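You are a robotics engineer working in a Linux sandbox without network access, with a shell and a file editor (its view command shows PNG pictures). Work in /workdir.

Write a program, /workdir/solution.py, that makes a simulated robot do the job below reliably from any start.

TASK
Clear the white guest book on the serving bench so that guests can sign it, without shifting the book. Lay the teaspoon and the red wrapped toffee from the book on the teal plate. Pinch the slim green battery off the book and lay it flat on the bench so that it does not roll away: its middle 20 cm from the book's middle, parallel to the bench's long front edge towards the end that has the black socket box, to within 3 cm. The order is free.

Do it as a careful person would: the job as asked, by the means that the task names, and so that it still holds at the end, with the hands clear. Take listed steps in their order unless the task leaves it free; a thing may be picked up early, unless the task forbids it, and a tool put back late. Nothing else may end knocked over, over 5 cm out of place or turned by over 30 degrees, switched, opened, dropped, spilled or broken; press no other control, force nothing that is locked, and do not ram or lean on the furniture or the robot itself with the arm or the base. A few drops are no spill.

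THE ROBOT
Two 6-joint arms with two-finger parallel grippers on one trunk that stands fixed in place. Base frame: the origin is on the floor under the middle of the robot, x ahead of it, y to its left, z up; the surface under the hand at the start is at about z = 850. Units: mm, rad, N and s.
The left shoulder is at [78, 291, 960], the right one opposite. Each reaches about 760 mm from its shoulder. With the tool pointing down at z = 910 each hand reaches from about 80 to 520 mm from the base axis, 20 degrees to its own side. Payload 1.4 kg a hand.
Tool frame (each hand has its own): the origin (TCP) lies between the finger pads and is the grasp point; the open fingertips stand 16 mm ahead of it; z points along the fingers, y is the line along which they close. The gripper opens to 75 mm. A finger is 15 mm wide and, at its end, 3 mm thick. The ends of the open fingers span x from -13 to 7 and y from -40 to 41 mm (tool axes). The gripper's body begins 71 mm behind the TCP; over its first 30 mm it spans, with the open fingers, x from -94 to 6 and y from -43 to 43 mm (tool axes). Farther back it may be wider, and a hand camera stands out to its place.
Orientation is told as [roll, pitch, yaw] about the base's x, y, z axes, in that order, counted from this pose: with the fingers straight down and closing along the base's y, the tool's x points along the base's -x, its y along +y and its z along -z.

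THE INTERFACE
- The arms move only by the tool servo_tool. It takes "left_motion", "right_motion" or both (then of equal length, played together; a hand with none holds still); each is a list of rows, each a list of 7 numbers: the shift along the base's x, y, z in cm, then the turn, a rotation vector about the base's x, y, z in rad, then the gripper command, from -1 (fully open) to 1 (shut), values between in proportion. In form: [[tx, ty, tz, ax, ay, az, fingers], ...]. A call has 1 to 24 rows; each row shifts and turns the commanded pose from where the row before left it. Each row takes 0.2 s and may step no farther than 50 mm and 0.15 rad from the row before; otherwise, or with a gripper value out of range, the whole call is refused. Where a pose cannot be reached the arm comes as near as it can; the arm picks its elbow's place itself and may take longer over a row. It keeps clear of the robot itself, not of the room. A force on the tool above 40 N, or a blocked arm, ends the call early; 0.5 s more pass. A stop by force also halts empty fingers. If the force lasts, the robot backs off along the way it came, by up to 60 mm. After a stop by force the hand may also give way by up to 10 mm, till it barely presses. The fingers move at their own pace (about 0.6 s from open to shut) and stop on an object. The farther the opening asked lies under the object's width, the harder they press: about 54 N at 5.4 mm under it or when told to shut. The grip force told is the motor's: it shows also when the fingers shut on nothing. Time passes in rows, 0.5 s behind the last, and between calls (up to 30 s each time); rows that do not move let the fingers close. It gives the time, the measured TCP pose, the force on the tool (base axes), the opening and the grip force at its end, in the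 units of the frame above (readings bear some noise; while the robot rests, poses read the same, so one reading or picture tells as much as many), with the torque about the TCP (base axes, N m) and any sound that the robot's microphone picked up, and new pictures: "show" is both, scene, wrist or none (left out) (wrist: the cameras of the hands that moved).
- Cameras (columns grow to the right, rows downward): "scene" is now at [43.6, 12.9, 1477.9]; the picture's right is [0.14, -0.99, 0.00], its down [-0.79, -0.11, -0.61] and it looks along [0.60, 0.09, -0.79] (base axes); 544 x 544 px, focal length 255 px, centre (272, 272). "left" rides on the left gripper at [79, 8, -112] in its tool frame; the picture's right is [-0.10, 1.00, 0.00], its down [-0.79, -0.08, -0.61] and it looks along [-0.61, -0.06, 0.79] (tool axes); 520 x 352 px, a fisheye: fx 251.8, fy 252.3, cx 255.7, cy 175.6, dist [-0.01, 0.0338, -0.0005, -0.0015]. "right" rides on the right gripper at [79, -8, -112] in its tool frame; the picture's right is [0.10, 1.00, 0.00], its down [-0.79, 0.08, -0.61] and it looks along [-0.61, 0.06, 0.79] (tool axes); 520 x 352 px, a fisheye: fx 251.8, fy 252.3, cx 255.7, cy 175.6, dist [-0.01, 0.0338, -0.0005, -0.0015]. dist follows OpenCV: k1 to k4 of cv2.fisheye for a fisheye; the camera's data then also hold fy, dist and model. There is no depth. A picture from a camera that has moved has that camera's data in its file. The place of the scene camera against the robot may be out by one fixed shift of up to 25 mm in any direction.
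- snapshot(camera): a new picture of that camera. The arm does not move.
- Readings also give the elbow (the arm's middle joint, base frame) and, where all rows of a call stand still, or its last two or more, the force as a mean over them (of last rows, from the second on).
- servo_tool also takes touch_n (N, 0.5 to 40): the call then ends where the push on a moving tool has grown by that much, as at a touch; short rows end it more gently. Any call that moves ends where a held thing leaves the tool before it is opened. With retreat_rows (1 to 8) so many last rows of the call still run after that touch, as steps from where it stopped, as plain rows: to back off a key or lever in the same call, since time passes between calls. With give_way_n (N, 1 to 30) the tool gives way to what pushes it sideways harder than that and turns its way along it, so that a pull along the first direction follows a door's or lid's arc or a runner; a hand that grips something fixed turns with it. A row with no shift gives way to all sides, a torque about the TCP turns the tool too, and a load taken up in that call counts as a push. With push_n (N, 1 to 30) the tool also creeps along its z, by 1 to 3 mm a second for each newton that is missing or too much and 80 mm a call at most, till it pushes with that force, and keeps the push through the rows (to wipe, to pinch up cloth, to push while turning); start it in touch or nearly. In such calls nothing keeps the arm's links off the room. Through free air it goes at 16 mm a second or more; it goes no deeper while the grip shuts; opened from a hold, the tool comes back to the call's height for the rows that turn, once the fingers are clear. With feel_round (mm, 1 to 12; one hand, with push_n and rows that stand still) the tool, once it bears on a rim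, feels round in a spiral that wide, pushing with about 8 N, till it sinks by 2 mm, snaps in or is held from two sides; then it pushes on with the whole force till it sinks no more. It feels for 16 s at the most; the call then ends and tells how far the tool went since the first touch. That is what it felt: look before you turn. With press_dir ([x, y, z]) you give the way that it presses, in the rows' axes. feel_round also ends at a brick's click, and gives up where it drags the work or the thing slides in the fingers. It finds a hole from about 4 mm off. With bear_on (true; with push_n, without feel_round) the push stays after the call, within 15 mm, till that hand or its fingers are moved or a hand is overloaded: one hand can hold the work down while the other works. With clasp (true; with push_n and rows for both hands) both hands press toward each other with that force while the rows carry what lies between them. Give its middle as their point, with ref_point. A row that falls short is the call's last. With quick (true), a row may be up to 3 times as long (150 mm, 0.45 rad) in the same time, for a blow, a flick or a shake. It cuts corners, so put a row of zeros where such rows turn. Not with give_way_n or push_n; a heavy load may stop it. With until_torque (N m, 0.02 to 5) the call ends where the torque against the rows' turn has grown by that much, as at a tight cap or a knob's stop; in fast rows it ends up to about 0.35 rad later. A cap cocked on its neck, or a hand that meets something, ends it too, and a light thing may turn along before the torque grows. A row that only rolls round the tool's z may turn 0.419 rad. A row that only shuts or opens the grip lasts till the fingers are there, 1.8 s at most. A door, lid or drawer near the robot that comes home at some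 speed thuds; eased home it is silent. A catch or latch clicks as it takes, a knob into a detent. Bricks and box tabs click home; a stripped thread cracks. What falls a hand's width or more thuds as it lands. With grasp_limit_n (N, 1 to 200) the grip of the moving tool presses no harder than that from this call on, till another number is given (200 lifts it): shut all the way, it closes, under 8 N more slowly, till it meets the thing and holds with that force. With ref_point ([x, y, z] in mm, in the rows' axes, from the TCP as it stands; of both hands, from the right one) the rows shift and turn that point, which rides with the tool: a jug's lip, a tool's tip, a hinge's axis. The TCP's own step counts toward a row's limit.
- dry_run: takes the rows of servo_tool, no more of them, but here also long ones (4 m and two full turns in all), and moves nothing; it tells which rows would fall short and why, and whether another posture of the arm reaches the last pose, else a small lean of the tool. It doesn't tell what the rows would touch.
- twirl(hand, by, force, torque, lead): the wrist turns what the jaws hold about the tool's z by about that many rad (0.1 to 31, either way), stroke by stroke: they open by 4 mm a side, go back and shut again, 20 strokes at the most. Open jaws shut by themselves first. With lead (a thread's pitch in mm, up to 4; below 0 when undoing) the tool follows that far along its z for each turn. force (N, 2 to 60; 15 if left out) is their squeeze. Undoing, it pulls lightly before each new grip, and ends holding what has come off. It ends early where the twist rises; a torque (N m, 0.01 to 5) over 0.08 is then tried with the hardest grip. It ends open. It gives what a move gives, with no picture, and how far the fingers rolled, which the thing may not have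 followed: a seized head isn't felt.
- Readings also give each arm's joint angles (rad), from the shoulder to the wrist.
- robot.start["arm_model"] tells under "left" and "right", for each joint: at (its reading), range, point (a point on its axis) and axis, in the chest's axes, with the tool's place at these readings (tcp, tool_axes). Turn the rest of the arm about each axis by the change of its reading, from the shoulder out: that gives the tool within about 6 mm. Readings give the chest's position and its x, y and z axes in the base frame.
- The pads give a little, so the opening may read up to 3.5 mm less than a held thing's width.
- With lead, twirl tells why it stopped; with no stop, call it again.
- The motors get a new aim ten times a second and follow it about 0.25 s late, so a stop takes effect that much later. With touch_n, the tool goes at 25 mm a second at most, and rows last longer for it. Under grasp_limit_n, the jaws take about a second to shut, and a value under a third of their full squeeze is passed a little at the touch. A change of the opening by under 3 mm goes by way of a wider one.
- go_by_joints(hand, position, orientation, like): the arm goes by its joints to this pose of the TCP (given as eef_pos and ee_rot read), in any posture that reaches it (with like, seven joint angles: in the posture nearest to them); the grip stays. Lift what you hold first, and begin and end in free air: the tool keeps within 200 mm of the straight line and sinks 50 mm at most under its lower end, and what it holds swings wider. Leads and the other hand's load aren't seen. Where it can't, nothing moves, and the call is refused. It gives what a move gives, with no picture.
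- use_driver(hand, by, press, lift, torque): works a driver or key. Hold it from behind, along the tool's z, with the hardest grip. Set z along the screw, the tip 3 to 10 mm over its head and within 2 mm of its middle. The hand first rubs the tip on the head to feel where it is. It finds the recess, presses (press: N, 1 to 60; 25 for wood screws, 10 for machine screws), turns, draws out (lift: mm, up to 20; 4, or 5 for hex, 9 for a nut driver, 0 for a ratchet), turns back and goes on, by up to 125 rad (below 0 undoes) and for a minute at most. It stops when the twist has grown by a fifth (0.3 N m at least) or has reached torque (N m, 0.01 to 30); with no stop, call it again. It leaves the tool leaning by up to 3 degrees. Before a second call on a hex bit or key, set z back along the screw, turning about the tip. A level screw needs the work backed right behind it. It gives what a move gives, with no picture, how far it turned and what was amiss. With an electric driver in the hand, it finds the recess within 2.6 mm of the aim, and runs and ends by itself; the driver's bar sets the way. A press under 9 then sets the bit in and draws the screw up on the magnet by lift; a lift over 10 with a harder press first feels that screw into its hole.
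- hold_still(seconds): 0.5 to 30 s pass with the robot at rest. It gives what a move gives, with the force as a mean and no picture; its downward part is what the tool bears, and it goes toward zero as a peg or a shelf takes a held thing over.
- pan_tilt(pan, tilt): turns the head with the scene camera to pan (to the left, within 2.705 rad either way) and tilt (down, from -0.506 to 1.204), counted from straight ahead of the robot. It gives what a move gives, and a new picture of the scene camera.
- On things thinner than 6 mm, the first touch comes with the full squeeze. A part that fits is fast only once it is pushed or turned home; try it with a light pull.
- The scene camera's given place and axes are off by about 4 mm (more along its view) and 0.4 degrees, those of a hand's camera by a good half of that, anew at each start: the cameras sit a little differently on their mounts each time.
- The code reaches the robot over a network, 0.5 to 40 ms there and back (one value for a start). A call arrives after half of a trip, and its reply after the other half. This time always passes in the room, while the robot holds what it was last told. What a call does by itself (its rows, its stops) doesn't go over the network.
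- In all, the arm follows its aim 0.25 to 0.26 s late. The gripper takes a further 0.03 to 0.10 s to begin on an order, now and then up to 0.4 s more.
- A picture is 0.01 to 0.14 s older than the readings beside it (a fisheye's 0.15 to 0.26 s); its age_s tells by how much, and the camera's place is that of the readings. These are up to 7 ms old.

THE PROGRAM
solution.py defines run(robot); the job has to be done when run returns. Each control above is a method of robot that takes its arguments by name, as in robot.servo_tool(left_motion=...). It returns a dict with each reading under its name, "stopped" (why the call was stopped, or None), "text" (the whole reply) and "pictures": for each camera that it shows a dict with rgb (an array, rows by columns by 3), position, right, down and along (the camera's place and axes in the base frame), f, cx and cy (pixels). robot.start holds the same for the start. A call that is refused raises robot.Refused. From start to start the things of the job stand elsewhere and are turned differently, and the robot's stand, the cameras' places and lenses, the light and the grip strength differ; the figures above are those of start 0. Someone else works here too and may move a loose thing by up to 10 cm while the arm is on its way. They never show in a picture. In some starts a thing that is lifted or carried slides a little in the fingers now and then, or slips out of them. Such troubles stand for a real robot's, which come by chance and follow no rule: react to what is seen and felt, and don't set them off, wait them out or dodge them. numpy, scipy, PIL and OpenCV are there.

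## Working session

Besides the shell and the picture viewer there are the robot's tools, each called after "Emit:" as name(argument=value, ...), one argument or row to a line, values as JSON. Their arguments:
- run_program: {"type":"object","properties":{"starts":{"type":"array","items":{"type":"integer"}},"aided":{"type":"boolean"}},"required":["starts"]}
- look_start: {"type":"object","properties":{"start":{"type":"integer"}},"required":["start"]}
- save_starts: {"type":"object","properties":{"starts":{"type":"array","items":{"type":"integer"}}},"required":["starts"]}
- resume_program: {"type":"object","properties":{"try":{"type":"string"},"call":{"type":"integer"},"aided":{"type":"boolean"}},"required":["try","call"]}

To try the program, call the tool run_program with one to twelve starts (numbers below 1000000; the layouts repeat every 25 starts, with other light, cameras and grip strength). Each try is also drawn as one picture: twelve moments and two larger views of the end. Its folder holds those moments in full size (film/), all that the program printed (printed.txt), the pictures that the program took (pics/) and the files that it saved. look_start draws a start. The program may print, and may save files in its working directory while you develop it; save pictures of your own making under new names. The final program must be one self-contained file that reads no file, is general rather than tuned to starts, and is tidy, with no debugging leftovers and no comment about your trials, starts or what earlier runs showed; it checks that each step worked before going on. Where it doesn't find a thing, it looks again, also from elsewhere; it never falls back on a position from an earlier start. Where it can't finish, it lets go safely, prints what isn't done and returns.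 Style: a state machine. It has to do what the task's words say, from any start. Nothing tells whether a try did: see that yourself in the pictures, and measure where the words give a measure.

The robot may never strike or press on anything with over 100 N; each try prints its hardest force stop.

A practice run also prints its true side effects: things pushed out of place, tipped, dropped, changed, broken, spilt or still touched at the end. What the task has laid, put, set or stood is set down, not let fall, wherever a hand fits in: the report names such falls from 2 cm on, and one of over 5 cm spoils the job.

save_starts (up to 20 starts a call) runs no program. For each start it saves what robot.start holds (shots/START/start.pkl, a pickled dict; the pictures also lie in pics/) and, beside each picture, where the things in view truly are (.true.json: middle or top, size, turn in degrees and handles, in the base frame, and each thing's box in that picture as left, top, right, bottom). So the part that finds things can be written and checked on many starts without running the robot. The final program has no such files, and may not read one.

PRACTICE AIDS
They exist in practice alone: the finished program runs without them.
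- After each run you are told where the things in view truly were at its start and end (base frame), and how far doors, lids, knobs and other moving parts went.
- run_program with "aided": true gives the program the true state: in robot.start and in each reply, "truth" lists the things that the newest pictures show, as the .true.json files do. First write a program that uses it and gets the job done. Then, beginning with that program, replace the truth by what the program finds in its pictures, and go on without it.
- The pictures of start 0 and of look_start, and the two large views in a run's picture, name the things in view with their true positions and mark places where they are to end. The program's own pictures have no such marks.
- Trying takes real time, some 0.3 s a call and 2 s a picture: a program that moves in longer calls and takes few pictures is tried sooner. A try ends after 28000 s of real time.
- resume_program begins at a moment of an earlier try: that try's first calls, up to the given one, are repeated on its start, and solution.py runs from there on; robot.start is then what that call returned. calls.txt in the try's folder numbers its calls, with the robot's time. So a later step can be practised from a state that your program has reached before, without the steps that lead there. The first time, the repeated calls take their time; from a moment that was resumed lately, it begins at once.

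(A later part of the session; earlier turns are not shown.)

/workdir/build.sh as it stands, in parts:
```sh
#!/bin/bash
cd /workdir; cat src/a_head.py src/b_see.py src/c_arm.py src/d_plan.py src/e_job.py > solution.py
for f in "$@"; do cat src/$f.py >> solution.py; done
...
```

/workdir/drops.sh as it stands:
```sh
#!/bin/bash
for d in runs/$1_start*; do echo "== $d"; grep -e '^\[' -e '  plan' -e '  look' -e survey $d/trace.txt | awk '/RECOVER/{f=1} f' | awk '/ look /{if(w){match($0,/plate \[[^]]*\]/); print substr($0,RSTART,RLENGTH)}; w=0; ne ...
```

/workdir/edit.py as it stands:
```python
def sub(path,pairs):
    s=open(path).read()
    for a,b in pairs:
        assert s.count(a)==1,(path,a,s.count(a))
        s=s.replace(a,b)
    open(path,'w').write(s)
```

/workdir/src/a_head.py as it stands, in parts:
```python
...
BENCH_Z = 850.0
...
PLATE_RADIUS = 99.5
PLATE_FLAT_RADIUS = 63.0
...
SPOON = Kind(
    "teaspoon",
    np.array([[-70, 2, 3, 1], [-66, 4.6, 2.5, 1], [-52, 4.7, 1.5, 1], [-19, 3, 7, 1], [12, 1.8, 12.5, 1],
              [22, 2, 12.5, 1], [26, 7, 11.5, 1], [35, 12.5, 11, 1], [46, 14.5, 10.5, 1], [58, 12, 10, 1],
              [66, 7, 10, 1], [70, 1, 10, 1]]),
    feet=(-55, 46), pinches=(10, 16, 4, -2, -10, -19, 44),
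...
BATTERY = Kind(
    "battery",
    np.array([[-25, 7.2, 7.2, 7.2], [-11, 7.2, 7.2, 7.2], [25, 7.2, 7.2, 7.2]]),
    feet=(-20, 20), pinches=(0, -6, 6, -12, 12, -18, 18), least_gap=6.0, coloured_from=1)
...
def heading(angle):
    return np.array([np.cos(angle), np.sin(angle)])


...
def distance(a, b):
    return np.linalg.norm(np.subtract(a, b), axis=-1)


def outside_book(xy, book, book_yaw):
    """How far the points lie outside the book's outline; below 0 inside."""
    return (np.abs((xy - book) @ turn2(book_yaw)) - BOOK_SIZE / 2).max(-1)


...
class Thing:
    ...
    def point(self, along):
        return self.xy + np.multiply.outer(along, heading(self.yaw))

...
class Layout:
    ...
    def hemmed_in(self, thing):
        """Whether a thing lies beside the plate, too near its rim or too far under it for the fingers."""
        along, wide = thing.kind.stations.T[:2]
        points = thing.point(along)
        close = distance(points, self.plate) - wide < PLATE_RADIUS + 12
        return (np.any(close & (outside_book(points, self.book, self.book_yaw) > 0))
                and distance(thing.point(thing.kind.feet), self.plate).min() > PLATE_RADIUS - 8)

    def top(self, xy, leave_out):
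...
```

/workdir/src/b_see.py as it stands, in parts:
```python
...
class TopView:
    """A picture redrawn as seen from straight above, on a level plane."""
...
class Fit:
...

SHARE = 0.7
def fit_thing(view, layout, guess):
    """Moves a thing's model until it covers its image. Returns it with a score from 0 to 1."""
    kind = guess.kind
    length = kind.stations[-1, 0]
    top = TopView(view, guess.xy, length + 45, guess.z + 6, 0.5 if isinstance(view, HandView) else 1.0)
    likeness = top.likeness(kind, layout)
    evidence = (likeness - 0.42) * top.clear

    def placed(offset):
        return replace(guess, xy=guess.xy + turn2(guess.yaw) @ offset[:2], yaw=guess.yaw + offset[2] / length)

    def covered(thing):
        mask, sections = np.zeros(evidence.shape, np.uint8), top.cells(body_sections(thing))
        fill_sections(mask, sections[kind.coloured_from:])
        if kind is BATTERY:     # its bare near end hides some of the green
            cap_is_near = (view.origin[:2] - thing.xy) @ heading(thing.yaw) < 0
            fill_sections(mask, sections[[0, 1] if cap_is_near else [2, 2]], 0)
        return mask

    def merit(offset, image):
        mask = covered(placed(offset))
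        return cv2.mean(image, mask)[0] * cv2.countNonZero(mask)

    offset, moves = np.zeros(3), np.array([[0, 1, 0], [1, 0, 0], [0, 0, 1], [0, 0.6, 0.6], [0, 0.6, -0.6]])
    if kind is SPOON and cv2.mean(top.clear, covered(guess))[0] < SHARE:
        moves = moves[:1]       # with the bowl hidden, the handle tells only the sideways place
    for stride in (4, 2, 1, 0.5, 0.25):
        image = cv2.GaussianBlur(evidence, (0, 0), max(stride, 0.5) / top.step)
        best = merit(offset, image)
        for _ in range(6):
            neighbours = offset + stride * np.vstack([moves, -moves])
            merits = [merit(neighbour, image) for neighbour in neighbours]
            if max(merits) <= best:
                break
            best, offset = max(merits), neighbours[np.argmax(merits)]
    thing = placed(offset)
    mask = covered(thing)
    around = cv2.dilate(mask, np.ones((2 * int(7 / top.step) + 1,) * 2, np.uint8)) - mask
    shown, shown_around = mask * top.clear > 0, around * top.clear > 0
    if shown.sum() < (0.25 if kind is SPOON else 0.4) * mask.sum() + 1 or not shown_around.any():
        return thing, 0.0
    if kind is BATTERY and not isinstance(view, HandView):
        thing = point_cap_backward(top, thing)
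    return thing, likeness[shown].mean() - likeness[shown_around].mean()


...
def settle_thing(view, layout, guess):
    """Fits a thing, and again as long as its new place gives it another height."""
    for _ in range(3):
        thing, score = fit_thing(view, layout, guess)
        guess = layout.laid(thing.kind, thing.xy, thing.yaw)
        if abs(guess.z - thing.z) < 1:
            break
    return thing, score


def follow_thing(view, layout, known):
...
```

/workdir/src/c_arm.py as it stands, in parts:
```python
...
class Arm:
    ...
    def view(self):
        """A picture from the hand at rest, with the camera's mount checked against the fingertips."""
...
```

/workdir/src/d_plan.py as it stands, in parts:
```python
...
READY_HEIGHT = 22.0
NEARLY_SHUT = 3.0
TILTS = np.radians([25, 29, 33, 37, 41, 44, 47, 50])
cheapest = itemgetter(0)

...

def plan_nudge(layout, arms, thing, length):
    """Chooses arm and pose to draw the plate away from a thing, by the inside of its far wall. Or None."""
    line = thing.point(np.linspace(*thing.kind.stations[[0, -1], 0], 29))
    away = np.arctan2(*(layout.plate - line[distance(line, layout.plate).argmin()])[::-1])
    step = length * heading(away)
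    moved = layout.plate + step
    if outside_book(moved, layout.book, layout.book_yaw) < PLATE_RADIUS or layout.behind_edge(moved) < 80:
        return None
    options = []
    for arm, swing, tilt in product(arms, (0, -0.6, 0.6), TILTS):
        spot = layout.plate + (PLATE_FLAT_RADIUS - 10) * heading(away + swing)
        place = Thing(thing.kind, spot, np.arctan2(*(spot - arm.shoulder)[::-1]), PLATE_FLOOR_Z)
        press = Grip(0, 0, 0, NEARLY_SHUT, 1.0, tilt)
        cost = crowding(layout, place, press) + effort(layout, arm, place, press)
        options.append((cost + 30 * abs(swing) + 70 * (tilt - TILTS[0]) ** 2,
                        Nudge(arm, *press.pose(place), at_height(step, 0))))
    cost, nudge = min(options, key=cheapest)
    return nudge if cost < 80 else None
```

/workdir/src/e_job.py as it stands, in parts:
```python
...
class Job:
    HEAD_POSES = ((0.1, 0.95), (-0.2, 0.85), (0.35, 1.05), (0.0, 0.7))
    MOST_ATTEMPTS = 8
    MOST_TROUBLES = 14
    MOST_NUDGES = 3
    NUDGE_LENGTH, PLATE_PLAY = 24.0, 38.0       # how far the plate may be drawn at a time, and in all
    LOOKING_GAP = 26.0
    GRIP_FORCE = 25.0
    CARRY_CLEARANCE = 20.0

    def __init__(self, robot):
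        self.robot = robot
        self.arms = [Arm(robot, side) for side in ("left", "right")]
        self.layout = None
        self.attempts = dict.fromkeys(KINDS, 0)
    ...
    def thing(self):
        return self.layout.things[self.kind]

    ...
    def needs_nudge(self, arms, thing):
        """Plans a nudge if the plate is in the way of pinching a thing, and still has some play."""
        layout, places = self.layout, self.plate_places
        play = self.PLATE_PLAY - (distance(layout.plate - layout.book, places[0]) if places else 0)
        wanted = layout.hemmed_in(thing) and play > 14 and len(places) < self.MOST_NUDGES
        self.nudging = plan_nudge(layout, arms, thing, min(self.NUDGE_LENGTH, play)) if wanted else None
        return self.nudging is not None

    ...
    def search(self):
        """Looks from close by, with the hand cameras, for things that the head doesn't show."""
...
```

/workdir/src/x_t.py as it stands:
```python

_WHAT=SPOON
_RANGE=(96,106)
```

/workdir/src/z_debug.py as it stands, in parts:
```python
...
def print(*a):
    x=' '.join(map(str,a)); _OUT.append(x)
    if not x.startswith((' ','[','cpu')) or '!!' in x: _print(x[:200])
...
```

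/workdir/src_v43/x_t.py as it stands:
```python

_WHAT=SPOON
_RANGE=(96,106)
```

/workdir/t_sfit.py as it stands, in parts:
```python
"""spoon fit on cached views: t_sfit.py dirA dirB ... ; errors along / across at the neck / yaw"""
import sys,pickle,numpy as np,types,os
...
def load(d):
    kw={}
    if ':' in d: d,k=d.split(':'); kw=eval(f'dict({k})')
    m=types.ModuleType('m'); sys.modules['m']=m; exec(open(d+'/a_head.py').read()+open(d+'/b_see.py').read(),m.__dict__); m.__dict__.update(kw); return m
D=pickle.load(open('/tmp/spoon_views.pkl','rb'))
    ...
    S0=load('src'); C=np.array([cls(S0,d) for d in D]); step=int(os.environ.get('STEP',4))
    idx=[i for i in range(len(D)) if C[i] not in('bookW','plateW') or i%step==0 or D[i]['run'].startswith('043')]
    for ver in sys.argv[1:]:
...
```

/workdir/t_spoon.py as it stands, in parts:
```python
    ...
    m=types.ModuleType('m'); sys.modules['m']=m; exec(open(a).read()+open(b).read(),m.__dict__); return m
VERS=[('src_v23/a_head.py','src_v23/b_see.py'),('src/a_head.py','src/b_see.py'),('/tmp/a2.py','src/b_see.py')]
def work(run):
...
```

```bash
cd /workdir && python3 - <<'E'
from edit import sub
sub('src/b_see.py',[('SHARE = 0.7\n',''),('< SHARE:','< 0.7:')])
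sub('t_sfit.py',[("if C[i] not in('bookW','plateW') or i%step==0 or D[i]['run'].startswith('043')","if C[i] in os.environ.get('CLS','bookN,woodN').split(',') and (C[i][-1]=='N' or i%step==0)")])
E
time LIST=1 OMP_NUM_THREADS=1 python3 t_sfit.py src | cut -c1-110
```

```text
src
  bookN  n 101 lost  0 bad 10 mean [-0.75  0.39  0.06] sd [2.25 0.73 1.25] score 0.51 [0.34 0.35]
  woodN  n  79 lost  8 bad  6 mean [-0.32 -0.1  -0.05] sd [2.11 0.76 1.06] score 0.67 [0.5  0.51]
     62 024_start23 8 bookN [-8.7, 0.6, -0.2, 0.6]
     109 025_start11 37 woodN [nan, nan, nan, 0.0]
     110 025_start11 46 woodN [2.2, 5.2, 2.3, 0.6]
     111 025_start11 57 woodN [3.5, 6.4, 2.4, 0.6]
     113 025_start11 76 woodN [nan, nan, nan, 0.0]
     114 025_start11 85 woodN [3.3, 6.3, 2.8, 0.6]
     115 025_start11 94 woodN [1.2, 5.7, -0.6, 0.6]
     117 025_start11 140 woodN [nan, nan, nan, 0.0]
     119 025_start11 161 woodN [nan, nan, nan, 0.0]
     120 025_start11 166 woodN [nan, nan, nan, 0.0]
     122 025_start11 181 woodN [-3.6, -5.3, 0.0, 0.7]
     172 025_start19 57 woodN [nan, nan, nan, 0.0]
     322 027_start3 10 bookN [-9.9, 1.3, 0.3, 0.6]
     667 040_start16 18 bookN [-8.3, 1.7, -0.6, 0.5]
     721 040_start9 8 bookN [-8.1, 0.8, 0.9, 0.5]
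     727 043_start16 10 bookN [-10.7, 0.5, -4.0, 0.4]
     730 043_start16 18 bookN [-7.8, 1.1, 0.1, 0.4]
     732 043_start16 23 bookN [-7.5, 1.1, -2.0, 0.5]
     734 043_start16 29 bookN [-8.7, 1.2, -1.2, 0.5]
     736 043_start16 34 bookN [-9.1, 1.1, -1.1, 0.6]
     740 043_start16 50 bookN [2.5, 6.8, 6.1, 0.3]
     749 043_start19 33 woodN [nan, nan, nan, 0.0]
     750 043_start19 35 woodN [nan, nan, nan, 0.0]
     776 043_start2 54 woodN [-13.8, 0.7, 0.0, 0.5]
real	0m56.605s
user	1m29.310s
sys	0m15.721s
```

```bash
cd /workdir && python3 - <<'E'
from edit import sub
sub('src/b_see.py',[('''    if kind is SPOON and cv2.mean(top.clear, covered(guess))[0] < 0.7:
        moves = moves[:1]       # with the bowl hidden, the handle tells only the sideways place
''','''    if kind is SPOON and close_up and view.gap < 22 and cv2.mean(top.clear, covered(guess))[0] < 0.9:
        moves = moves[:1]       # the fingers hide the bowl, and the handle tells only the sideways place
'''),
('''    kind = guess.kind
    length = kind.stations[-1, 0]
    top = TopView(view, guess.xy, length + 45, guess.z + 6, 0.5 if isinstance(view, HandView) else 1.0)
''','''    kind, close_up = guess.kind, isinstance(view, HandView)
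    length = kind.stations[-1, 0]
    top = TopView(view, guess.xy, length + 45, guess.z + 6, 0.5 if close_up else 1.0)
'''),
('if kind is BATTERY and not isinstance(view, HandView):','if kind is BATTERY and not close_up:'),
('''            break
    return thing, score
''','''            break
    if thing.z > BENCH_Z and layout.hemmed_in(thing):       # it may as well lie under the rim as on it
        flat = fit_thing(view, layout, replace(thing, z=BENCH_Z, slope=0.0))
        return max((thing, score), flat, key=itemgetter(1))
    return thing, score
''')])
sub('src/a_head.py',[('''        """Whether a thing lies beside the plate, too near its rim or too far under it for the fingers."""
        along, wide = thing.kind.stations.T[:2]
        points = thing.point(along)
        close = distance(points, self.plate) - wide < PLATE_RADIUS + 12
        return (np.any(close & (outside_book(points, self.book, self.book_yaw) > 0))
                and distance(thing.point(thing.kind.feet), self.plate).min() > PLATE_RADIUS - 8)
''','''        """Whether a thing lies on the bench too near the plate's rim, or under it, for the fingers."""
        (along, wide), feet = thing.kind.stations.T[:2], thing.point(thing.kind.feet)
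        return (np.min(distance(thing.point(along), self.plate) - wide) < PLATE_RADIUS + 12
                and distance(feet, self.plate).min() > PLATE_RADIUS - 8
                and outside_book(feet, self.book, self.book_yaw).min() > 0)
''')])
E
LIST=1 OMP_NUM_THREADS=1 python3 t_sfit.py src | cut -c1-110; printf '\n_WHAT=SPOON\n_RANGE=(94,104)\n' > src/x_t.py; ./build.sh z_debug x_t x_drop3
```

```text
src
  bookN  n 101 lost  0 bad  4 mean [-0.42  0.32  0.01] sd [2.02 0.72 1.11] score 0.51 [0.33 0.34]
  woodN  n  79 lost  1 bad  5 mean [-0.28 -0.1   0.17] sd [1.91 0.74 0.9 ] score 0.67 [0.49 0.5 ]
     110 025_start11 46 woodN [0.5, 5.0, 1.1, 0.6]
     111 025_start11 57 woodN [-1.0, 5.2, 0.1, 0.5]
     114 025_start11 85 woodN [-1.5, 4.7, -0.8, 0.5]
     115 025_start11 94 woodN [1.2, 5.7, -0.6, 0.6]
     117 025_start11 140 woodN [nan, nan, nan, 0.0]
     122 025_start11 181 woodN [-3.6, -5.3, 0.0, 0.7]
     630 037_start80 41 bookN [-0.3, 2.6, 4.0, 0.5]
     721 040_start9 8 bookN [-7.3, 0.9, 0.6, 0.5]
     727 043_start16 10 bookN [-10.7, 0.5, -4.0, 0.4]
     735 043_start16 31 bookN [-8.4, 0.3, -4.0, 0.4]
1585 solution.py
```

Emit:
run_program(
  starts=[19,5,16,20,8,44],
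  aided=true,
)

```text
start 19: the program ran to its end; ended at 272 s after 179 calls; force stops 0; side effects: none; picture: runs/046_start19/film.png
truly, at the start (base frame, mm): teaspoon middle [512.0, 95.0, 868.0], turned 0.0 degrees; side plate middle [520.0, 240.0, 860.0], turned 0.0 degrees; wrapped toffee middle [512.0, 40.0, 867.0], turned 0.0 degrees; aa battery middle [512.0, -35.0, 868.0], turned 0.0 degrees; serving bench left end top [510.0, 0.0, 850.0], turned 0.0 degrees; tea bag middle [675.0, -440.0, 853.0]; guest book middle [512.0, 25.0, 855.0], turned 0.0 degrees; tea bag middle [665.0, -515.0, 853.0]; top serving bench drawer middle [657.0, -300.0, 660.0], slid to 0.0 (shut 0.0, open 638.0); kitchen scale tare button middle [674.0, 290.0, 869.0], slid to -0.0 (shut 0.0, open 2.0); mug middle [730.0, -590.0, 897.0], turned -110.0 degrees
truly, at the end (base frame, mm): teaspoon middle [524.0, 259.0, 864.0], turned 2.0 degrees; side plate middle [515.0, 259.0, 860.0], turned -8.0 degrees; wrapped toffee middle [512.0, 40.0, 867.0], turned 0.0 degrees; aa battery middle [512.0, -37.0, 868.0], turned 0.0 degrees; serving bench left end top [510.0, 0.0, 850.0], turned 0.0 degrees; tea bag middle [665.0, -515.0, 853.0]; tea bag middle [675.0, -440.0, 853.0]; kitchen scale tare button middle [674.0, 290.0, 869.0], slid to -0.0 (shut 0.0, open 2.0)
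truly, parts that move: top serving bench drawer slides from 0 (shut) to 638 (open) mm: 0 at the start, 0 to 0 on the way, 0 at the end; kitchen scale tare button slides from 0 (shut) to 2 (open) mm: -0 at the start, -0 to -0 on the way, -0 at the end; white lantern door turns from 0 (shut) to 120 (open) degrees: 0 at the start, 0 to 0 on the way, 0 at the end; white lantern carry ring turns from 0 (shut) to 95 (open) degrees: 0 at the start, 0 to 0 on the way, 0 at the end; left serving bench door turns from 0 (shut) to 108 (open) degrees: 0 at the start, 0 to 0 on the way, 0 at the end
DROP want 102.6 v 11.3 outside book 12.5 axis r 99.7 tangent at 11.5 z 857.0 yaw 2.0 tilt 13
carry: test drop
Not done: battery, toffee

start 5: the program ran to its end; ended at 215 s after 130 calls; force stops 0; side effects: none; picture: runs/046_start5/film.png
truly, at the start (base frame, mm): teaspoon middle [589.0, 25.0, 868.0], turned 0.0 degrees; side plate middle [540.0, 186.0, 860.0], turned 94.0 degrees; wrapped toffee middle [589.0, -30.0, 867.0], turned 0.0 degrees; aa battery middle [589.0, -105.0, 868.0], turned 0.0 degrees; serving bench left end top [560.0, -50.0, 850.0], turned 0.0 degrees; guest book middle [589.0, -45.0, 855.0], turned 0.0 degrees; kitchen scale tare button middle [724.0, 240.0, 869.0], slid to -0.0 (shut 0.0, open 2.0); tea bag middle [725.0, -490.0, 853.0]; top serving bench drawer middle [707.0, -350.0, 660.0], slid to 0.0 (shut 0.0, open 638.0); tea bag middle [715.0, -565.0, 853.0]; kitchen scale middle [810.0, 295.0, 859.0], turned -90.0 degrees
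truly, at the end (base frame, mm): teaspoon middle [548.0, 184.0, 863.0], turned 3.0 degrees; side plate middle [540.0, 186.0, 860.0], turned 94.0 degrees; wrapped toffee middle [589.0, -30.0, 867.0], turned 0.0 degrees; aa battery middle [589.0, -107.0, 868.0], turned 0.0 degrees; serving bench left end top [560.0, -50.0, 850.0], turned 0.0 degrees
truly, parts that move: kitchen scale tare button slides from 0 (shut) to 2 (open) mm: -0 at the start, -0 to -0 on the way, -0 at the end; top serving bench drawer slides from 0 (shut) to 638 (open) mm: 0 at the start, 0 to 0 on the way, 0 at the end; white lantern door turns from 0 (shut) to 120 (open) degrees: 0 at the start, 0 to 0 on the way, 0 at the end; white lantern carry ring turns from 0 (shut) to 95 (open) degrees: 0 at the start, 0 to 0 on the way, 0 at the end; left serving bench door turns from 0 (shut) to 108 (open) degrees: 0 at the start, 0 to 0 on the way, 0 at the end
DROP want 98.6 v 9.4 outside book 14.5 axis r 114.5 tangent at -29.0 z 857.0 yaw 1.0 tilt 18
carry: test drop
   !! 124.4 ["left joints allow a turn about the tool's z of: [2.269, -1.745]", 'stopped in row 17 (left hand): the held thing left the tool; the commanded pose is now the measured one']
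carry: stopped in row 17 (left hand): the held thing left the tool; the commanded pose is now the measured one
Not done: battery, toffee

start 16: the program ran to its end; ended at 185 s after 119 calls; force stops 0; side effects: none; picture: runs/046_start16/film.png
truly, at the start (base frame, mm): teaspoon middle [459.0, 104.0, 868.0], turned 0.0 degrees; side plate middle [432.0, 258.0, 860.0], turned 177.0 degrees; wrapped toffee middle [459.0, 49.0, 867.0], turned 0.0 degrees; aa battery middle [459.0, -26.0, 868.0], turned 0.0 degrees; serving bench left end top [460.0, 50.0, 850.0], turned 0.0 degrees; tea bag middle [625.0, -390.0, 853.0]; tea bag middle [615.0, -465.0, 853.0]; top serving bench drawer middle [607.0, -250.0, 660.0], slid to 0.0 (shut 0.0, open 638.0); guest book middle [459.0, 34.0, 855.0], turned 0.0 degrees; mug middle [680.0, -540.0, 897.0], turned -110.0 degrees; milk jug middle [780.0, -380.0, 900.0], turned -100.0 degrees; sugar bowl middle [800.0, -230.0, 878.0], turned 0.0 degrees; mug middle [660.0, -670.0, 897.0], turned -60.0 degrees; kitchen scale tare button middle [624.0, 340.0, 869.0], slid to -0.0 (shut 0.0, open 2.0)
truly, at the end (base frame, mm): teaspoon middle [440.0, 257.0, 863.0], turned -20.0 degrees; side plate middle [432.0, 258.0, 860.0], turned 177.0 degrees; wrapped toffee middle [459.0, 49.0, 867.0], turned 0.0 degrees; aa battery middle [459.0, -28.0, 868.0], turned 0.0 degrees; serving bench left end top [460.0, 50.0, 850.0], turned 0.0 degrees; tea bag middle [615.0, -465.0, 853.0]; tea bag middle [625.0, -390.0, 853.0]; kitchen scale tare button middle [624.0, 340.0, 869.0], slid to -0.0 (shut 0.0, open 2.0); mug middle [680.0, -540.0, 897.0], turned -110.0 degrees; mug middle [660.0, -670.0, 897.0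], turned -60.0 degrees; kitchen scale middle [710.0, 395.0, 859.0], turned -90.0 degrees
truly, parts that move: top serving bench drawer slides from 0 (shut) to 638 (open) mm: 0 at the start, 0 to 0 on the way, 0 at the end; kitchen scale tare button slides from 0 (shut) to 2 (open) mm: -0 at the start, -0 to -0 on the way, -0 at the end; white lantern door turns from 0 (shut) to 120 (open) degrees: 0 at the start, 0 to 0 on the way, 0 at the end; white lantern carry ring turns from 0 (shut) to 95 (open) degrees: 0 at the start, 0 to 0 on the way, 0 at the end; left serving bench door turns from 0 (shut) to 108 (open) degrees: 0 at the start, 0 to 0 on the way, 0 at the end
   !! 39.2 ["left joints allow a turn about the tool's z of: [2.443, -1.745]", 'stopped in row 8 (left hand): the held thing left the tool; the commanded pose is now the measured one']
carry: stopped in row 8 (left hand): the held thing left the tool; the commanded pose is now the measured one
   !! 100.8 ["left joints allow a turn about the tool's z of: [2.094, -2.094]", 'stopped in row 13 (left hand): the held thing left the tool; the commanded pose is now the measured one']
carry: stopped in row 13 (left hand): the held thing left the tool; the commanded pose is now the measured one
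Not done: battery, toffee

start 20: the program ran to its end; ended at 223 s after 139 calls; force stops 0; side effects: none; picture: runs/046_start20/film.png
truly, at the start (base frame, mm): teaspoon middle [586.0, 12.0, 868.0], turned 0.0 degrees; side plate middle [537.0, 209.0, 860.0], turned 137.0 degrees; wrapped toffee middle [586.0, -43.0, 867.0], turned 0.0 degrees; aa battery middle [586.0, -118.0, 868.0], turned 0.0 degrees; serving bench left end top [560.0, -50.0, 850.0], turned 0.0 degrees; guest book middle [586.0, -58.0, 855.0], turned 0.0 degrees
truly, at the end (base frame, mm): teaspoon middle [544.0, 232.0, 863.0], turned 15.0 degrees; side plate middle [534.0, 228.0, 860.0], turned 136.0 degrees; wrapped toffee middle [586.0, -43.0, 867.0], turned 0.0 degrees; aa battery middle [586.0, -120.0, 868.0], turned 0.0 degrees; serving bench left end top [560.0, -50.0, 850.0], turned 0.0 degrees
truly, parts that move: white lantern door turns from 0 (shut) to 120 (open) degrees: 0 at the start, 0 to 0 on the way, 0 at the end; kitchen scale tare button slides from 0 (shut) to 2 (open) mm: -0 at the start, -0 to -0 on the way, -0 at the end; top serving bench drawer slides from 0 (shut) to 638 (open) mm: 0 at the start, 0 to 0 on the way, 0 at the end; left serving bench door turns from 0 (shut) to 108 (open) degrees: 0 at the start, 0 to 0 on the way, 0 at the end; white lantern carry ring turns from 0 (shut) to 95 (open) degrees: 0 at the start, 0 to 0 on the way, 0 at the end
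DROP want 94.4 v 10.7 outside book 62.5 axis r 105.0 tangent at 0.4 z 857.0 yaw 14.0 tilt 18
carry: test drop
Not done: battery, toffee

start 8: the program ran to its end; ended at 218 s after 141 calls; force stops 0; side effects: none; picture: runs/046_start8/film.png
truly, at the start (base frame, mm): teaspoon middle [482.0, 21.0, 868.0], turned 0.0 degrees; side plate middle [469.0, 201.0, 860.0], turned -93.0 degrees; wrapped toffee middle [482.0, -34.0, 867.0], turned 0.0 degrees; aa battery middle [482.0, -109.0, 868.0], turned 0.0 degrees; serving bench left end top [460.0, -50.0, 850.0], turned 0.0 degrees; guest book middle [482.0, -49.0, 855.0], turned 0.0 degrees; kitchen scale tare button middle [624.0, 240.0, 869.0], slid to -0.0 (shut 0.0, open 2.0); kitchen scale middle [710.0, 295.0, 859.0], turned -90.0 degrees
truly, at the end (base frame, mm): teaspoon middle [476.0, 220.0, 864.0], turned 3.0 degrees; side plate middle [465.0, 218.0, 860.0], turned -99.0 degrees; wrapped toffee middle [482.0, -34.0, 867.0], turned 0.0 degrees; aa battery middle [482.0, -111.0, 868.0], turned 0.0 degrees; serving bench left end top [460.0, -50.0, 850.0], turned 0.0 degrees; tea bag middle [625.0, -490.0, 853.0]; tea bag middle [615.0, -565.0, 853.0]; mug middle [680.0, -640.0, 897.0], turned -110.0 degrees
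truly, parts that move: kitchen scale tare button slides from 0 (shut) to 2 (open) mm: -0 at the start, -0 to -0 on the way, -0 at the end; white lantern door turns from 0 (shut) to 120 (open) degrees: 0 at the start, 0 to 0 on the way, 0 at the end; white lantern carry ring turns from 0 (shut) to 95 (open) degrees: 0 at the start, 0 to 0 on the way, 0 at the end; left serving bench door turns from 0 (shut) to 108 (open) degrees: 0 at the start, 0 to 0 on the way, 0 at the end
DROP want 102.6 v 10.2 outside book 36.5 axis r 111.1 tangent at -0.1 z 857.0 yaw 2.0 tilt 0
carry: test drop
Not done: battery, toffee

start 44: the program ran to its end; ended at 292 s after 189 calls; force stops 0; side effects: none; picture: runs/046_start44/film.png
truly, at the start (base frame, mm): teaspoon middle [512.0, 95.0, 868.0], turned 0.0 degrees; side plate middle [520.0, 240.0, 860.0], turned 0.0 degrees; wrapped toffee middle [512.0, 40.0, 867.0], turned 0.0 degrees; aa battery middle [512.0, -35.0, 868.0], turned 0.0 degrees; serving bench left end top [510.0, 0.0, 850.0], turned 0.0 degrees; guest book middle [512.0, 25.0, 855.0], turned 0.0 degrees
truly, at the end (base frame, mm): teaspoon middle [527.0, 264.0, 864.0], turned 5.0 degrees; side plate middle [517.0, 261.0, 860.0], turned -3.0 degrees; wrapped toffee middle [512.0, 39.0, 867.0], turned 0.0 degrees; aa battery middle [512.0, -35.0, 868.0], turned 0.0 degrees; serving bench left end top [510.0, 0.0, 850.0], turned 0.0 degrees; tea bag middle [665.0, -515.0, 853.0]; tea bag middle [675.0, -440.0, 853.0]; kitchen scale tare button middle [674.0, 290.0, 869.0], slid to -0.0 (shut 0.0, open 2.0)
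truly, parts that move: white lantern door turns from 0 (shut) to 120 (open) degrees: 0 at the start, 0 to 0 on the way, 0 at the end; white lantern carry ring turns from 0 (shut) to 95 (open) degrees: 0 at the start, 0 to 0 on the way, 0 at the end; kitchen scale tare button slides from 0 (shut) to 2 (open) mm: -0 at the start, -0 to -0 on the way, -0 at the end; left serving bench door turns from 0 (shut) to 108 (open) degrees: 0 at the start, 0 to 0 on the way, 0 at the end
DROP want 97.7 v 7.2 outside book 9.5 axis r 102.7 tangent at 9.6 z 858.0 yaw 2.0 tilt 26
carry: test drop
pinch: the fingers missed the teaspoon
Not done: battery, toffee
```

```bash
cd /workdir && ./drops.sh 046
```

```text
== runs/046_start16
 RECOVER SURVEY CHOOSE left along 10 open 25.8 clear 5.5 APPROACH plate [-27.1, 223.8] left along 10 open 25.8 clear 5.5 STRADDLE PINCH CARRY RECOVER SURVEY CHOOSE left along 10 open 25.8 clear 5.5 APPROACH plate [-27.2, 223.4] left along 10 open 25.8 clear 5.5 STRADDLE PINCH CARRY SET_DOWN RELEASE LEVEL SURVEY CHOOSE FINISH 

== runs/046_start19
 RECOVER SURVEY CHOOSE left along 10 open 25.8 clear 5.5 NUDGE plate [7.9, 214.6] SURVEY CHOOSE left along 10 open 25.8 clear 5.5 NUDGE plate [7.0, 218.6] SURVEY CHOOSE left along 10 open 25.8 clear 5.5 NUDGE plate [5.1, 227.3] SURVEY CHOOSE left along 4 open 10.2 clear 9.7 APPROACH plate [1.5, 234.1] left along 16 open 9.8 clear 5.5 STRADDLE PINCH CARRY SET_DOWN RELEASE LEVEL SURVEY CHOOSE FINISH 

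== runs/046_start20
 RECOVER SURVEY CHOOSE left along 10 open 25.8 clear 5.5 NUDGE plate [-48.7, 264.7] SURVEY CHOOSE left along 10 open 25.8 clear 5.5 NUDGE plate [-50.8, 273.9] SURVEY CHOOSE left along 10 open 18.8 clear 5.5 APPROACH plate [-52.3, 284.8] left along 10 open 18.8 clear 5.5 STRADDLE PINCH CARRY SET_DOWN RELEASE LEVEL SURVEY CHOOSE FINISH 

== runs/046_start44
 RECOVER SURVEY CHOOSE left along 10 open 12.8 clear 5.5 NUDGE plate [9.8, 214.4] SURVEY CHOOSE left along 10 open 12.8 clear 5.5 NUDGE plate [7.9, 225.0] SURVEY CHOOSE left along 10 open 25.8 clear 5.5 APPROACH plate [5.9, 236.3] left along 10 open 18.8 clear 10.7 STRADDLE PINCH RECOVER SURVEY CHOOSE left along -2 open 26.7 clear 5.5 APPROACH plate [5.7, 238.2] left along 16 open 25.8 clear 11.1 STRADDLE PINCH CARRY SET_DOWN RELEASE LEVEL SURVEY CHOOSE FINISH 

== runs/046_start5
 RECOVER SURVEY CHOOSE left along 10 open 9.8 clear 5.5 APPROACH plate [-50.7, 230.7] left along 10 open 9.8 clear 5.5 STRADDLE PINCH CARRY RECOVER SURVEY CHOOSE left along 10 open 25.8 clear 5.5 APPROACH plate [-49.7, 230.6] left along 10 open 25.8 clear 5.5 STRADDLE PINCH CARRY SET_DOWN RELEASE LEVEL SURVEY CHOOSE FINISH 

== runs/046_start8
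 RECOVER SURVEY CHOOSE left along 10 open 25.8 clear 5.5 NUDGE plate [-14.4, 248.3] SURVEY CHOOSE left along 10 open 25.8 clear 5.5 NUDGE plate [-17.0, 254.5] SURVEY CHOOSE left along 10 open 25.8 clear 5.5 APPROACH plate [-19.5, 267.3] left along 10 open 25.8 clear 5.5 STRADDLE PINCH CARRY SET_DOWN RELEASE LEVEL SURVEY CHOOSE FINISH 
```

```bash
cd /workdir && cat > t_nudge.py <<'E'
import sys,glob,pickle,numpy as np,re
for run in sorted(glob.glob(f'runs/{sys.argv[1]}_start*')):
    d=pickle.load(open(run+'/log.pkl','rb')); tr=open(run+'/trace.txt').read().split('\n')
    marks=[(int(re.search(r'#(\d+)',l)[1]),l.split()[-1]) for l in tr if l.startswith('[')]
    for (a,s),(b,_) in zip(marks,marks[1:]):
        if s!='NUDGE': continue
        e=[e for e in d['ev'] if a<e['n']<=b][0]; st=e['state']
        pl=[next((t['centre'][:2] for r in d['log'][i:] for t in r[2].get('truth',[]) if t['name']=='side plate'),None) for i in (a,b)]
        print(run[5:],'moved',np.subtract(pl[1],pl[0]),' '.join('%.0f,%.0f/%.0f,%.0f'%(r[2]['left_eef_pos'][1]+st[1]-st[10],r[2]['left_eef_pos'][2]+st[2]-870,r[2]['left_wrist_force'][1],r[2]['left_wrist_force'][2]) for r in d['log'][b-13:b]))
E
python3 t_nudge.py 046
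```

```text
046_start19 moved [-1.  5.] 53,5/0,5 53,5/-1,2 53,4/-0,8 54,4/-2,8 55,4/-2,6 56,4/-2,6 58,4/-2,6 63,4/-3,6 66,5/-4,5 71,4/-3,6 77,5/-3,5 73,6/-0,0 79,23/0,-2
046_start19 moved [-2.  9.] 54,6/1,2 54,4/0,9 56,4/-1,8 58,4/-2,8 59,4/-3,6 60,4/-3,6 60,4/-3,8 68,5/-2,7 70,5/-4,5 75,5/-3,5 83,5/-3,5 80,5/-0,0 82,26/0,-2
046_start19 moved [-3.  5.] 54,4/0,6 54,5/-0,3 55,4/0,7 56,4/-0,7 57,4/-2,7 58,4/-2,8 59,4/-2,6 62,4/-3,5 67,4/-3,5 74,4/-3,5 78,4/-3,4 75,5/-1,1 79,26/-0,-2
046_start20 moved [-3. 10.] 55,5/-1,-0 54,4/-0,7 56,5/-2,5 56,5/-1,6 57,5/-3,5 58,5/-3,5 59,5/-4,4 62,5/-4,5 69,5/-3,3 72,5/-3,4 80,5/-4,4 76,6/-0,-1 78,26/-1,-2
046_start20 moved [0. 9.] 56,4/-1,5 56,4/0,6 56,5/0,4 56,4/0,9 57,4/-0,8 58,4/-1,7 59,4/-2,8 60,5/-4,6 66,4/-3,4 71,4/-2,4 78,5/-4,5 75,5/-1,1 78,23/0,-2
046_start44 moved [-1. 12.] 53,5/-1,5 53,5/-0,2 53,4/-0,8 54,4/-2,7 56,4/-2,7 57,4/-2,7 58,4/-3,6 64,4/-2,7 68,4/-3,5 73,4/-4,5 82,5/-2,4 80,5/-0,0 82,25/-1,-3
046_start44 moved [-2.  9.] 54,5/0,2 54,5/-0,0 54,5/-1,6 56,4/-1,6 57,5/-2,6 57,5/-2,6 59,4/-3,6 66,5/-2,4 71,5/-1,4 73,5/-3,4 81,5/-2,4 77,6/-0,-1 80,25/-0,-2
046_start8 moved [-3.  6.] 56,4/0,5 56,5/0,2 56,4/-0,7 56,4/-2,8 58,4/-2,8 58,4/-3,7 59,4/-4,7 60,5/-5,8 71,5/-2,6 73,5/-4,6 78,5/-4,5 74,5/-0,0 79,24/1,-3
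046_start8 moved [-1. 11.] 57,5/-0,2 57,4/-1,10 58,4/-2,8 59,4/-2,8 60,4/-2,6 61,4/-3,8 62,4/-5,6 66,5/-3,5 71,5/-3,6 76,5/-3,6 84,5/-3,5 80,5/-1,1 83,23/-0,-2
```

```bash
cd /workdir && python3 - <<'E'
from edit import sub
sub('src/d_plan.py',[('thing, length):','thing):'),('step = length * heading(away)','step = NUDGE_LENGTH * heading(away)'),
('(PLATE_FLAT_RADIUS - 10)','(PLATE_FLAT_RADIUS - 3)'),('NEARLY_SHUT, 1.0, tilt','NEARLY_SHUT, 3.0, tilt'),
('NEARLY_SHUT = 3.0\n','NEARLY_SHUT = 3.0\nNUDGE_LENGTH = 26.0\n')])
sub('src/e_job.py',[('''    NUDGE_LENGTH, PLATE_PLAY = 24.0, 38.0       # how far the plate may be drawn at a time, and in all
''','''    PLATE_PLAY = 18.0       # once drawn this far, the plate is left where it is
'''),
('''        play = self.PLATE_PLAY - (distance(layout.plate - layout.book, places[0]) if places else 0)
        wanted = layout.hemmed_in(thing) and play > 14 and len(places) < self.MOST_NUDGES
        self.nudging = plan_nudge(layout, arms, thing, min(self.NUDGE_LENGTH, play)) if wanted else None
''','''        drawn = distance(layout.plate - layout.book, places[0]) if places else 0
        wanted = layout.hemmed_in(thing) and drawn < self.PLATE_PLAY and len(places) < self.MOST_NUDGES
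        self.nudging = plan_nudge(layout, arms, thing) if wanted else None
''')])
E
printf '\n_WHAT=TOFFEE\n_RANGE=(96,108)\n' > src/x_t.py; ./build.sh z_debug x_t x_drop3
```

```text
1586 solution.py
```

Emit:
run_program(
  starts=[19,5,16,20,8,2],
  aided=true,
)

```text
start 19: the program ran to its end; ended at 122 s after 60 calls; force stops 0; side effects: none; picture: runs/047_start19/film.png
truly, at the start (base frame, mm): teaspoon middle [512.0, 95.0, 868.0], turned 0.0 degrees; side plate middle [520.0, 240.0, 860.0], turned 0.0 degrees; wrapped toffee middle [512.0, 40.0, 867.0], turned 0.0 degrees; aa battery middle [512.0, -35.0, 868.0], turned 0.0 degrees; serving bench left end top [510.0, 0.0, 850.0], turned 0.0 degrees; tea bag middle [675.0, -440.0, 853.0]; guest book middle [512.0, 25.0, 855.0], turned 0.0 degrees; tea bag middle [665.0, -515.0, 853.0]; top serving bench drawer middle [657.0, -300.0, 660.0], slid to 0.0 (shut 0.0, open 638.0); kitchen scale tare button middle [674.0, 290.0, 869.0], slid to -0.0 (shut 0.0, open 2.0); mug middle [730.0, -590.0, 897.0], turned -110.0 degrees
truly, at the end (base frame, mm): teaspoon middle [512.0, 95.0, 868.0], turned 0.0 degrees; side plate middle [516.0, 314.0, 860.0], turned 3.0 degrees; wrapped toffee middle [518.0, 270.0, 862.0], turned -1.0 degrees; aa battery middle [512.0, -37.0, 868.0], turned 0.0 degrees; serving bench left end top [510.0, 0.0, 850.0], turned 0.0 degrees; tea bag middle [665.0, -515.0, 853.0]; tea bag middle [675.0, -440.0, 853.0]; kitchen scale tare button middle [674.0, 290.0, 869.0], slid to -0.0 (shut 0.0, open 2.0)
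truly, parts that move: top serving bench drawer slides from 0 (shut) to 638 (open) mm: 0 at the start, 0 to 0 on the way, 0 at the end; kitchen scale tare button slides from 0 (shut) to 2 (open) mm: -0 at the start, -0 to -0 on the way, -0 at the end; white lantern door turns from 0 (shut) to 120 (open) degrees: 0 at the start, 0 to 0 on the way, 0 at the end; white lantern carry ring turns from 0 (shut) to 95 (open) degrees: 0 at the start, 0 to 0 on the way, 0 at the end; left serving bench door turns from 0 (shut) to 108 (open) degrees: 0 at the start, 0 to 0 on the way, 0 at the end
DROP want 106.3 v 11.3 outside book -1.5 axis r 188.0 tangent at 2.0 z 867.0 yaw 0.0 tilt 0
carry: test drop
Not done: battery, teaspoon

start 5: the program ran to its end; ended at 180 s after 102 calls; force stops 0; side effects: none; picture: runs/047_start5/film.png
truly, at the start (base frame, mm): teaspoon middle [589.0, 25.0, 868.0], turned 0.0 degrees; side plate middle [540.0, 186.0, 860.0], turned 94.0 degrees; wrapped toffee middle [589.0, -30.0, 867.0], turned 0.0 degrees; aa battery middle [589.0, -105.0, 868.0], turned 0.0 degrees; serving bench left end top [560.0, -50.0, 850.0], turned 0.0 degrees; guest book middle [589.0, -45.0, 855.0], turned 0.0 degrees; kitchen scale tare button middle [724.0, 240.0, 869.0], slid to -0.0 (shut 0.0, open 2.0); tea bag middle [725.0, -490.0, 853.0]; top serving bench drawer middle [707.0, -350.0, 660.0], slid to 0.0 (shut 0.0, open 638.0); tea bag middle [715.0, -565.0, 853.0]; kitchen scale middle [810.0, 295.0, 859.0], turned -90.0 degrees
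truly, at the end (base frame, mm): teaspoon middle [589.0, 25.0, 868.0], turned 0.0 degrees; side plate middle [538.0, 207.0, 860.0], turned 91.0 degrees; wrapped toffee middle [541.0, 161.0, 862.0], turned -3.0 degrees; aa battery middle [589.0, -103.0, 868.0], turned 0.0 degrees; serving bench left end top [560.0, -50.0, 850.0], turned 0.0 degrees
truly, parts that move: kitchen scale tare button slides from 0 (shut) to 2 (open) mm: -0 at the start, -0 to -0 on the way, -0 at the end; top serving bench drawer slides from 0 (shut) to 638 (open) mm: 0 at the start, 0 to 0 on the way, 0 at the end; white lantern door turns from 0 (shut) to 120 (open) degrees: 0 at the start, 0 to 0 on the way, 0 at the end; white lantern carry ring turns from 0 (shut) to 95 (open) degrees: 0 at the start, 0 to 0 on the way, 0 at the end; left serving bench door turns from 0 (shut) to 108 (open) degrees: 0 at the start, 0 to 0 on the way, 0 at the end
DROP want 101.5 v 9.4 outside book 29.5 axis r 98.3 tangent at -21.4 z 856.0 yaw -2.0 tilt 0
carry: test drop
Not done: battery, teaspoon

start 16: the program ran to its end; ended at 161 s after 90 calls; force stops 0; side effects: none; picture: runs/047_start16/film.png
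truly, at the start (base frame, mm): teaspoon middle [459.0, 104.0, 868.0], turned 0.0 degrees; side plate middle [432.0, 258.0, 860.0], turned 177.0 degrees; wrapped toffee middle [459.0, 49.0, 867.0], turned 0.0 degrees; aa battery middle [459.0, -26.0, 868.0], turned 0.0 degrees; serving bench left end top [460.0, 50.0, 850.0], turned 0.0 degrees; tea bag middle [625.0, -390.0, 853.0]; tea bag middle [615.0, -465.0, 853.0]; top serving bench drawer middle [607.0, -250.0, 660.0], slid to 0.0 (shut 0.0, open 638.0); guest book middle [459.0, 34.0, 855.0], turned 0.0 degrees; mug middle [680.0, -540.0, 897.0], turned -110.0 degrees; milk jug middle [780.0, -380.0, 900.0], turned -100.0 degrees; sugar bowl middle [800.0, -230.0, 878.0], turned 0.0 degrees; mug middle [660.0, -670.0, 897.0], turned -60.0 degrees; kitchen scale tare button middle [624.0, 340.0, 869.0], slid to -0.0 (shut 0.0, open 2.0)
truly, at the end (base frame, mm): teaspoon middle [459.0, 104.0, 868.0], turned 0.0 degrees; side plate middle [418.0, 274.0, 860.0], turned 172.0 degrees; wrapped toffee middle [444.0, 235.0, 864.0], turned 173.0 degrees; aa battery middle [459.0, -28.0, 868.0], turned 0.0 degrees; serving bench left end top [460.0, 50.0, 850.0], turned 0.0 degrees; tea bag middle [615.0, -465.0, 853.0]; tea bag middle [625.0, -390.0, 853.0]; kitchen scale tare button middle [624.0, 340.0, 869.0], slid to -0.0 (shut 0.0, open 2.0); mug middle [680.0, -540.0, 897.0], turned -110.0 degrees; mug middle [660.0, -670.0, 897.0], turned -60.0 degrees; kitchen scale middle [710.0, 395.0, 859.0], turned -90.0 degrees
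truly, parts that move: top serving bench drawer slides from 0 (shut) to 638 (open) mm: 0 at the start, 0 to 0 on the way, 0 at the end; kitchen scale tare button slides from 0 (shut) to 2 (open) mm: -0 at the start, -0 to -0 on the way, -0 at the end; white lantern door turns from 0 (shut) to 120 (open) degrees: 0 at the start, 0 to 0 on the way, 0 at the end; white lantern carry ring turns from 0 (shut) to 95 (open) degrees: 0 at the start, 0 to 0 on the way, 0 at the end; left serving bench door turns from 0 (shut) to 108 (open) degrees: 0 at the start, 0 to 0 on the way, 0 at the end
DROP want 102.5 v 6.9 outside book 29.5 axis r -104.8 tangent at -22.5 z 857.0 yaw -137.0 tilt 90
carry: test drop
Not done: battery, teaspoon

start 20: the program ran to its end; ended at 169 s after 92 calls; force stops 0; side effects: none; picture: runs/047_start20/film.png
truly, at the start (base frame, mm): teaspoon middle [586.0, 12.0, 868.0], turned 0.0 degrees; side plate middle [537.0, 209.0, 860.0], turned 137.0 degrees; wrapped toffee middle [586.0, -43.0, 867.0], turned 0.0 degrees; aa battery middle [586.0, -118.0, 868.0], turned 0.0 degrees; serving bench left end top [560.0, -50.0, 850.0], turned 0.0 degrees; guest book middle [586.0, -58.0, 855.0], turned 0.0 degrees
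truly, at the end (base frame, mm): teaspoon middle [586.0, 12.0, 868.0], turned 0.0 degrees; side plate middle [527.0, 229.0, 860.0], turned 136.0 degrees; wrapped toffee middle [556.0, 190.0, 862.0], turned -104.0 degrees; aa battery middle [586.0, -116.0, 868.0], turned 0.0 degrees; serving bench left end top [560.0, -50.0, 850.0], turned 0.0 degrees
truly, parts that move: white lantern door turns from 0 (shut) to 120 (open) degrees: 0 at the start, 0 to 0 on the way, 0 at the end; top serving bench drawer slides from 0 (shut) to 638 (open) mm: 0 at the start, 0 to 0 on the way, 0 at the end; kitchen scale tare button slides from 0 (shut) to 2 (open) mm: -0 at the start, -0 to -0 on the way, -0 at the end; left serving bench door turns from 0 (shut) to 108 (open) degrees: 0 at the start, 0 to 0 on the way, 0 at the end; white lantern carry ring turns from 0 (shut) to 95 (open) degrees: 0 at the start, 0 to 0 on the way, 0 at the end
DROP want 96.4 v 10.7 outside book 48.5 axis r -72.7 tangent at -101.4 z 856.0 yaw -104.0 tilt 0
carry: test drop
Not done: battery, teaspoon

start 8: the program ran to its end; ended at 157 s after 88 calls; force stops 0; side effects: none; picture: runs/047_start8/film.png
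truly, at the start (base frame, mm): teaspoon middle [482.0, 21.0, 868.0], turned 0.0 degrees; side plate middle [469.0, 201.0, 860.0], turned -93.0 degrees; wrapped toffee middle [482.0, -34.0, 867.0], turned 0.0 degrees; aa battery middle [482.0, -109.0, 868.0], turned 0.0 degrees; serving bench left end top [460.0, -50.0, 850.0], turned 0.0 degrees; guest book middle [482.0, -49.0, 855.0], turned 0.0 degrees; kitchen scale tare button middle [624.0, 240.0, 869.0], slid to -0.0 (shut 0.0, open 2.0); kitchen scale middle [710.0, 295.0, 859.0], turned -90.0 degrees
truly, at the end (base frame, mm): teaspoon middle [482.0, 21.0, 868.0], turned 0.0 degrees; side plate middle [467.0, 217.0, 860.0], turned -97.0 degrees; wrapped toffee middle [468.0, 171.0, 862.0], turned 12.0 degrees; aa battery middle [482.0, -111.0, 868.0], turned 0.0 degrees; serving bench left end top [460.0, -50.0, 850.0], turned 0.0 degrees; tea bag middle [625.0, -490.0, 853.0]; tea bag middle [615.0, -565.0, 853.0]; mug middle [680.0, -640.0, 897.0], turned -110.0 degrees
truly, parts that move: kitchen scale tare button slides from 0 (shut) to 2 (open) mm: -0 at the start, -0 to -0 on the way, -0 at the end; white lantern door turns from 0 (shut) to 120 (open) degrees: 0 at the start, 0 to 0 on the way, 0 at the end; white lantern carry ring turns from 0 (shut) to 95 (open) degrees: 0 at the start, 0 to 0 on the way, 0 at the end; top serving bench drawer slides from 0 (shut) to 638 (open) mm: 0 at the start, 0 to 0 on the way, 0 at the end; left serving bench door turns from 0 (shut) to 108 (open) degrees: 0 at the start, 0 to 0 on the way, 0 at the end
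DROP want 106.4 v 10.2 outside book 38.5 axis r 102.6 tangent at 40.1 z 856.0 yaw 13.0 tilt 0
carry: test drop
Not done: battery, teaspoon

start 2: the program ran to its end; ended at 170 s after 92 calls; force stops 0; side effects: none; picture: runs/047_start2/film.png
truly, at the start (base frame, mm): teaspoon middle [532.0, 49.0, 868.0], turned 0.0 degrees; side plate middle [471.0, 235.0, 860.0], turned 165.0 degrees; wrapped toffee middle [532.0, -6.0, 867.0], turned 0.0 degrees; aa battery middle [532.0, -81.0, 868.0], turned 0.0 degrees; serving bench left end top [510.0, 0.0, 850.0], turned 0.0 degrees; kitchen scale tare button middle [674.0, 290.0, 869.0], slid to -0.0 (shut 0.0, open 2.0); guest book middle [532.0, -21.0, 855.0], turned 0.0 degrees; tea bag middle [675.0, -440.0, 853.0]; top serving bench drawer middle [657.0, -300.0, 660.0], slid to 0.0 (shut 0.0, open 638.0); tea bag middle [665.0, -515.0, 853.0]; kitchen scale middle [760.0, 345.0, 859.0], turned -90.0 degrees; white lantern door middle [802.0, 170.0, 942.0], turned to 0.0 degrees (shut 0.0, open 120.0); mug middle [730.0, -590.0, 897.0], turned -110.0 degrees; left serving bench door middle [391.0, 193.0, 450.0], turned to 0.0 degrees (shut 0.0, open 108.0)
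truly, at the end (base frame, mm): teaspoon middle [532.0, 49.0, 868.0], turned 0.0 degrees; side plate middle [464.0, 253.0, 860.0], turned 159.0 degrees; wrapped toffee middle [467.0, 205.0, 862.0], turned -5.0 degrees; aa battery middle [532.0, -79.0, 868.0], turned 0.0 degrees; serving bench left end top [510.0, 0.0, 850.0], turned 0.0 degrees; tea bag middle [665.0, -515.0, 853.0]; tea bag middle [675.0, -440.0, 853.0]; kitchen scale tare button middle [674.0, 290.0, 869.0], slid to -0.0 (shut 0.0, open 2.0)
truly, parts that move: kitchen scale tare button slides from 0 (shut) to 2 (open) mm: -0 at the start, -0 to -0 on the way, -0 at the end; top serving bench drawer slides from 0 (shut) to 638 (open) mm: 0 at the start, 0 to 0 on the way, 0 at the end; white lantern door turns from 0 (shut) to 120 (open) degrees: 0 at the start, 0 to 0 on the way, 0 at the end; left serving bench door turns from 0 (shut) to 108 (open) degrees: 0 at the start, 0 to 0 on the way, 0 at the end; white lantern carry ring turns from 0 (shut) to 95 (open) degrees: 0 at the start, 0 to 0 on the way, 0 at the end
DROP want 107.1 v 5.6 outside book 39.5 axis r 98.5 tangent at 59.2 z 856.0 yaw 38.0 tilt 180
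carry: test drop
Not done: battery, teaspoon
```

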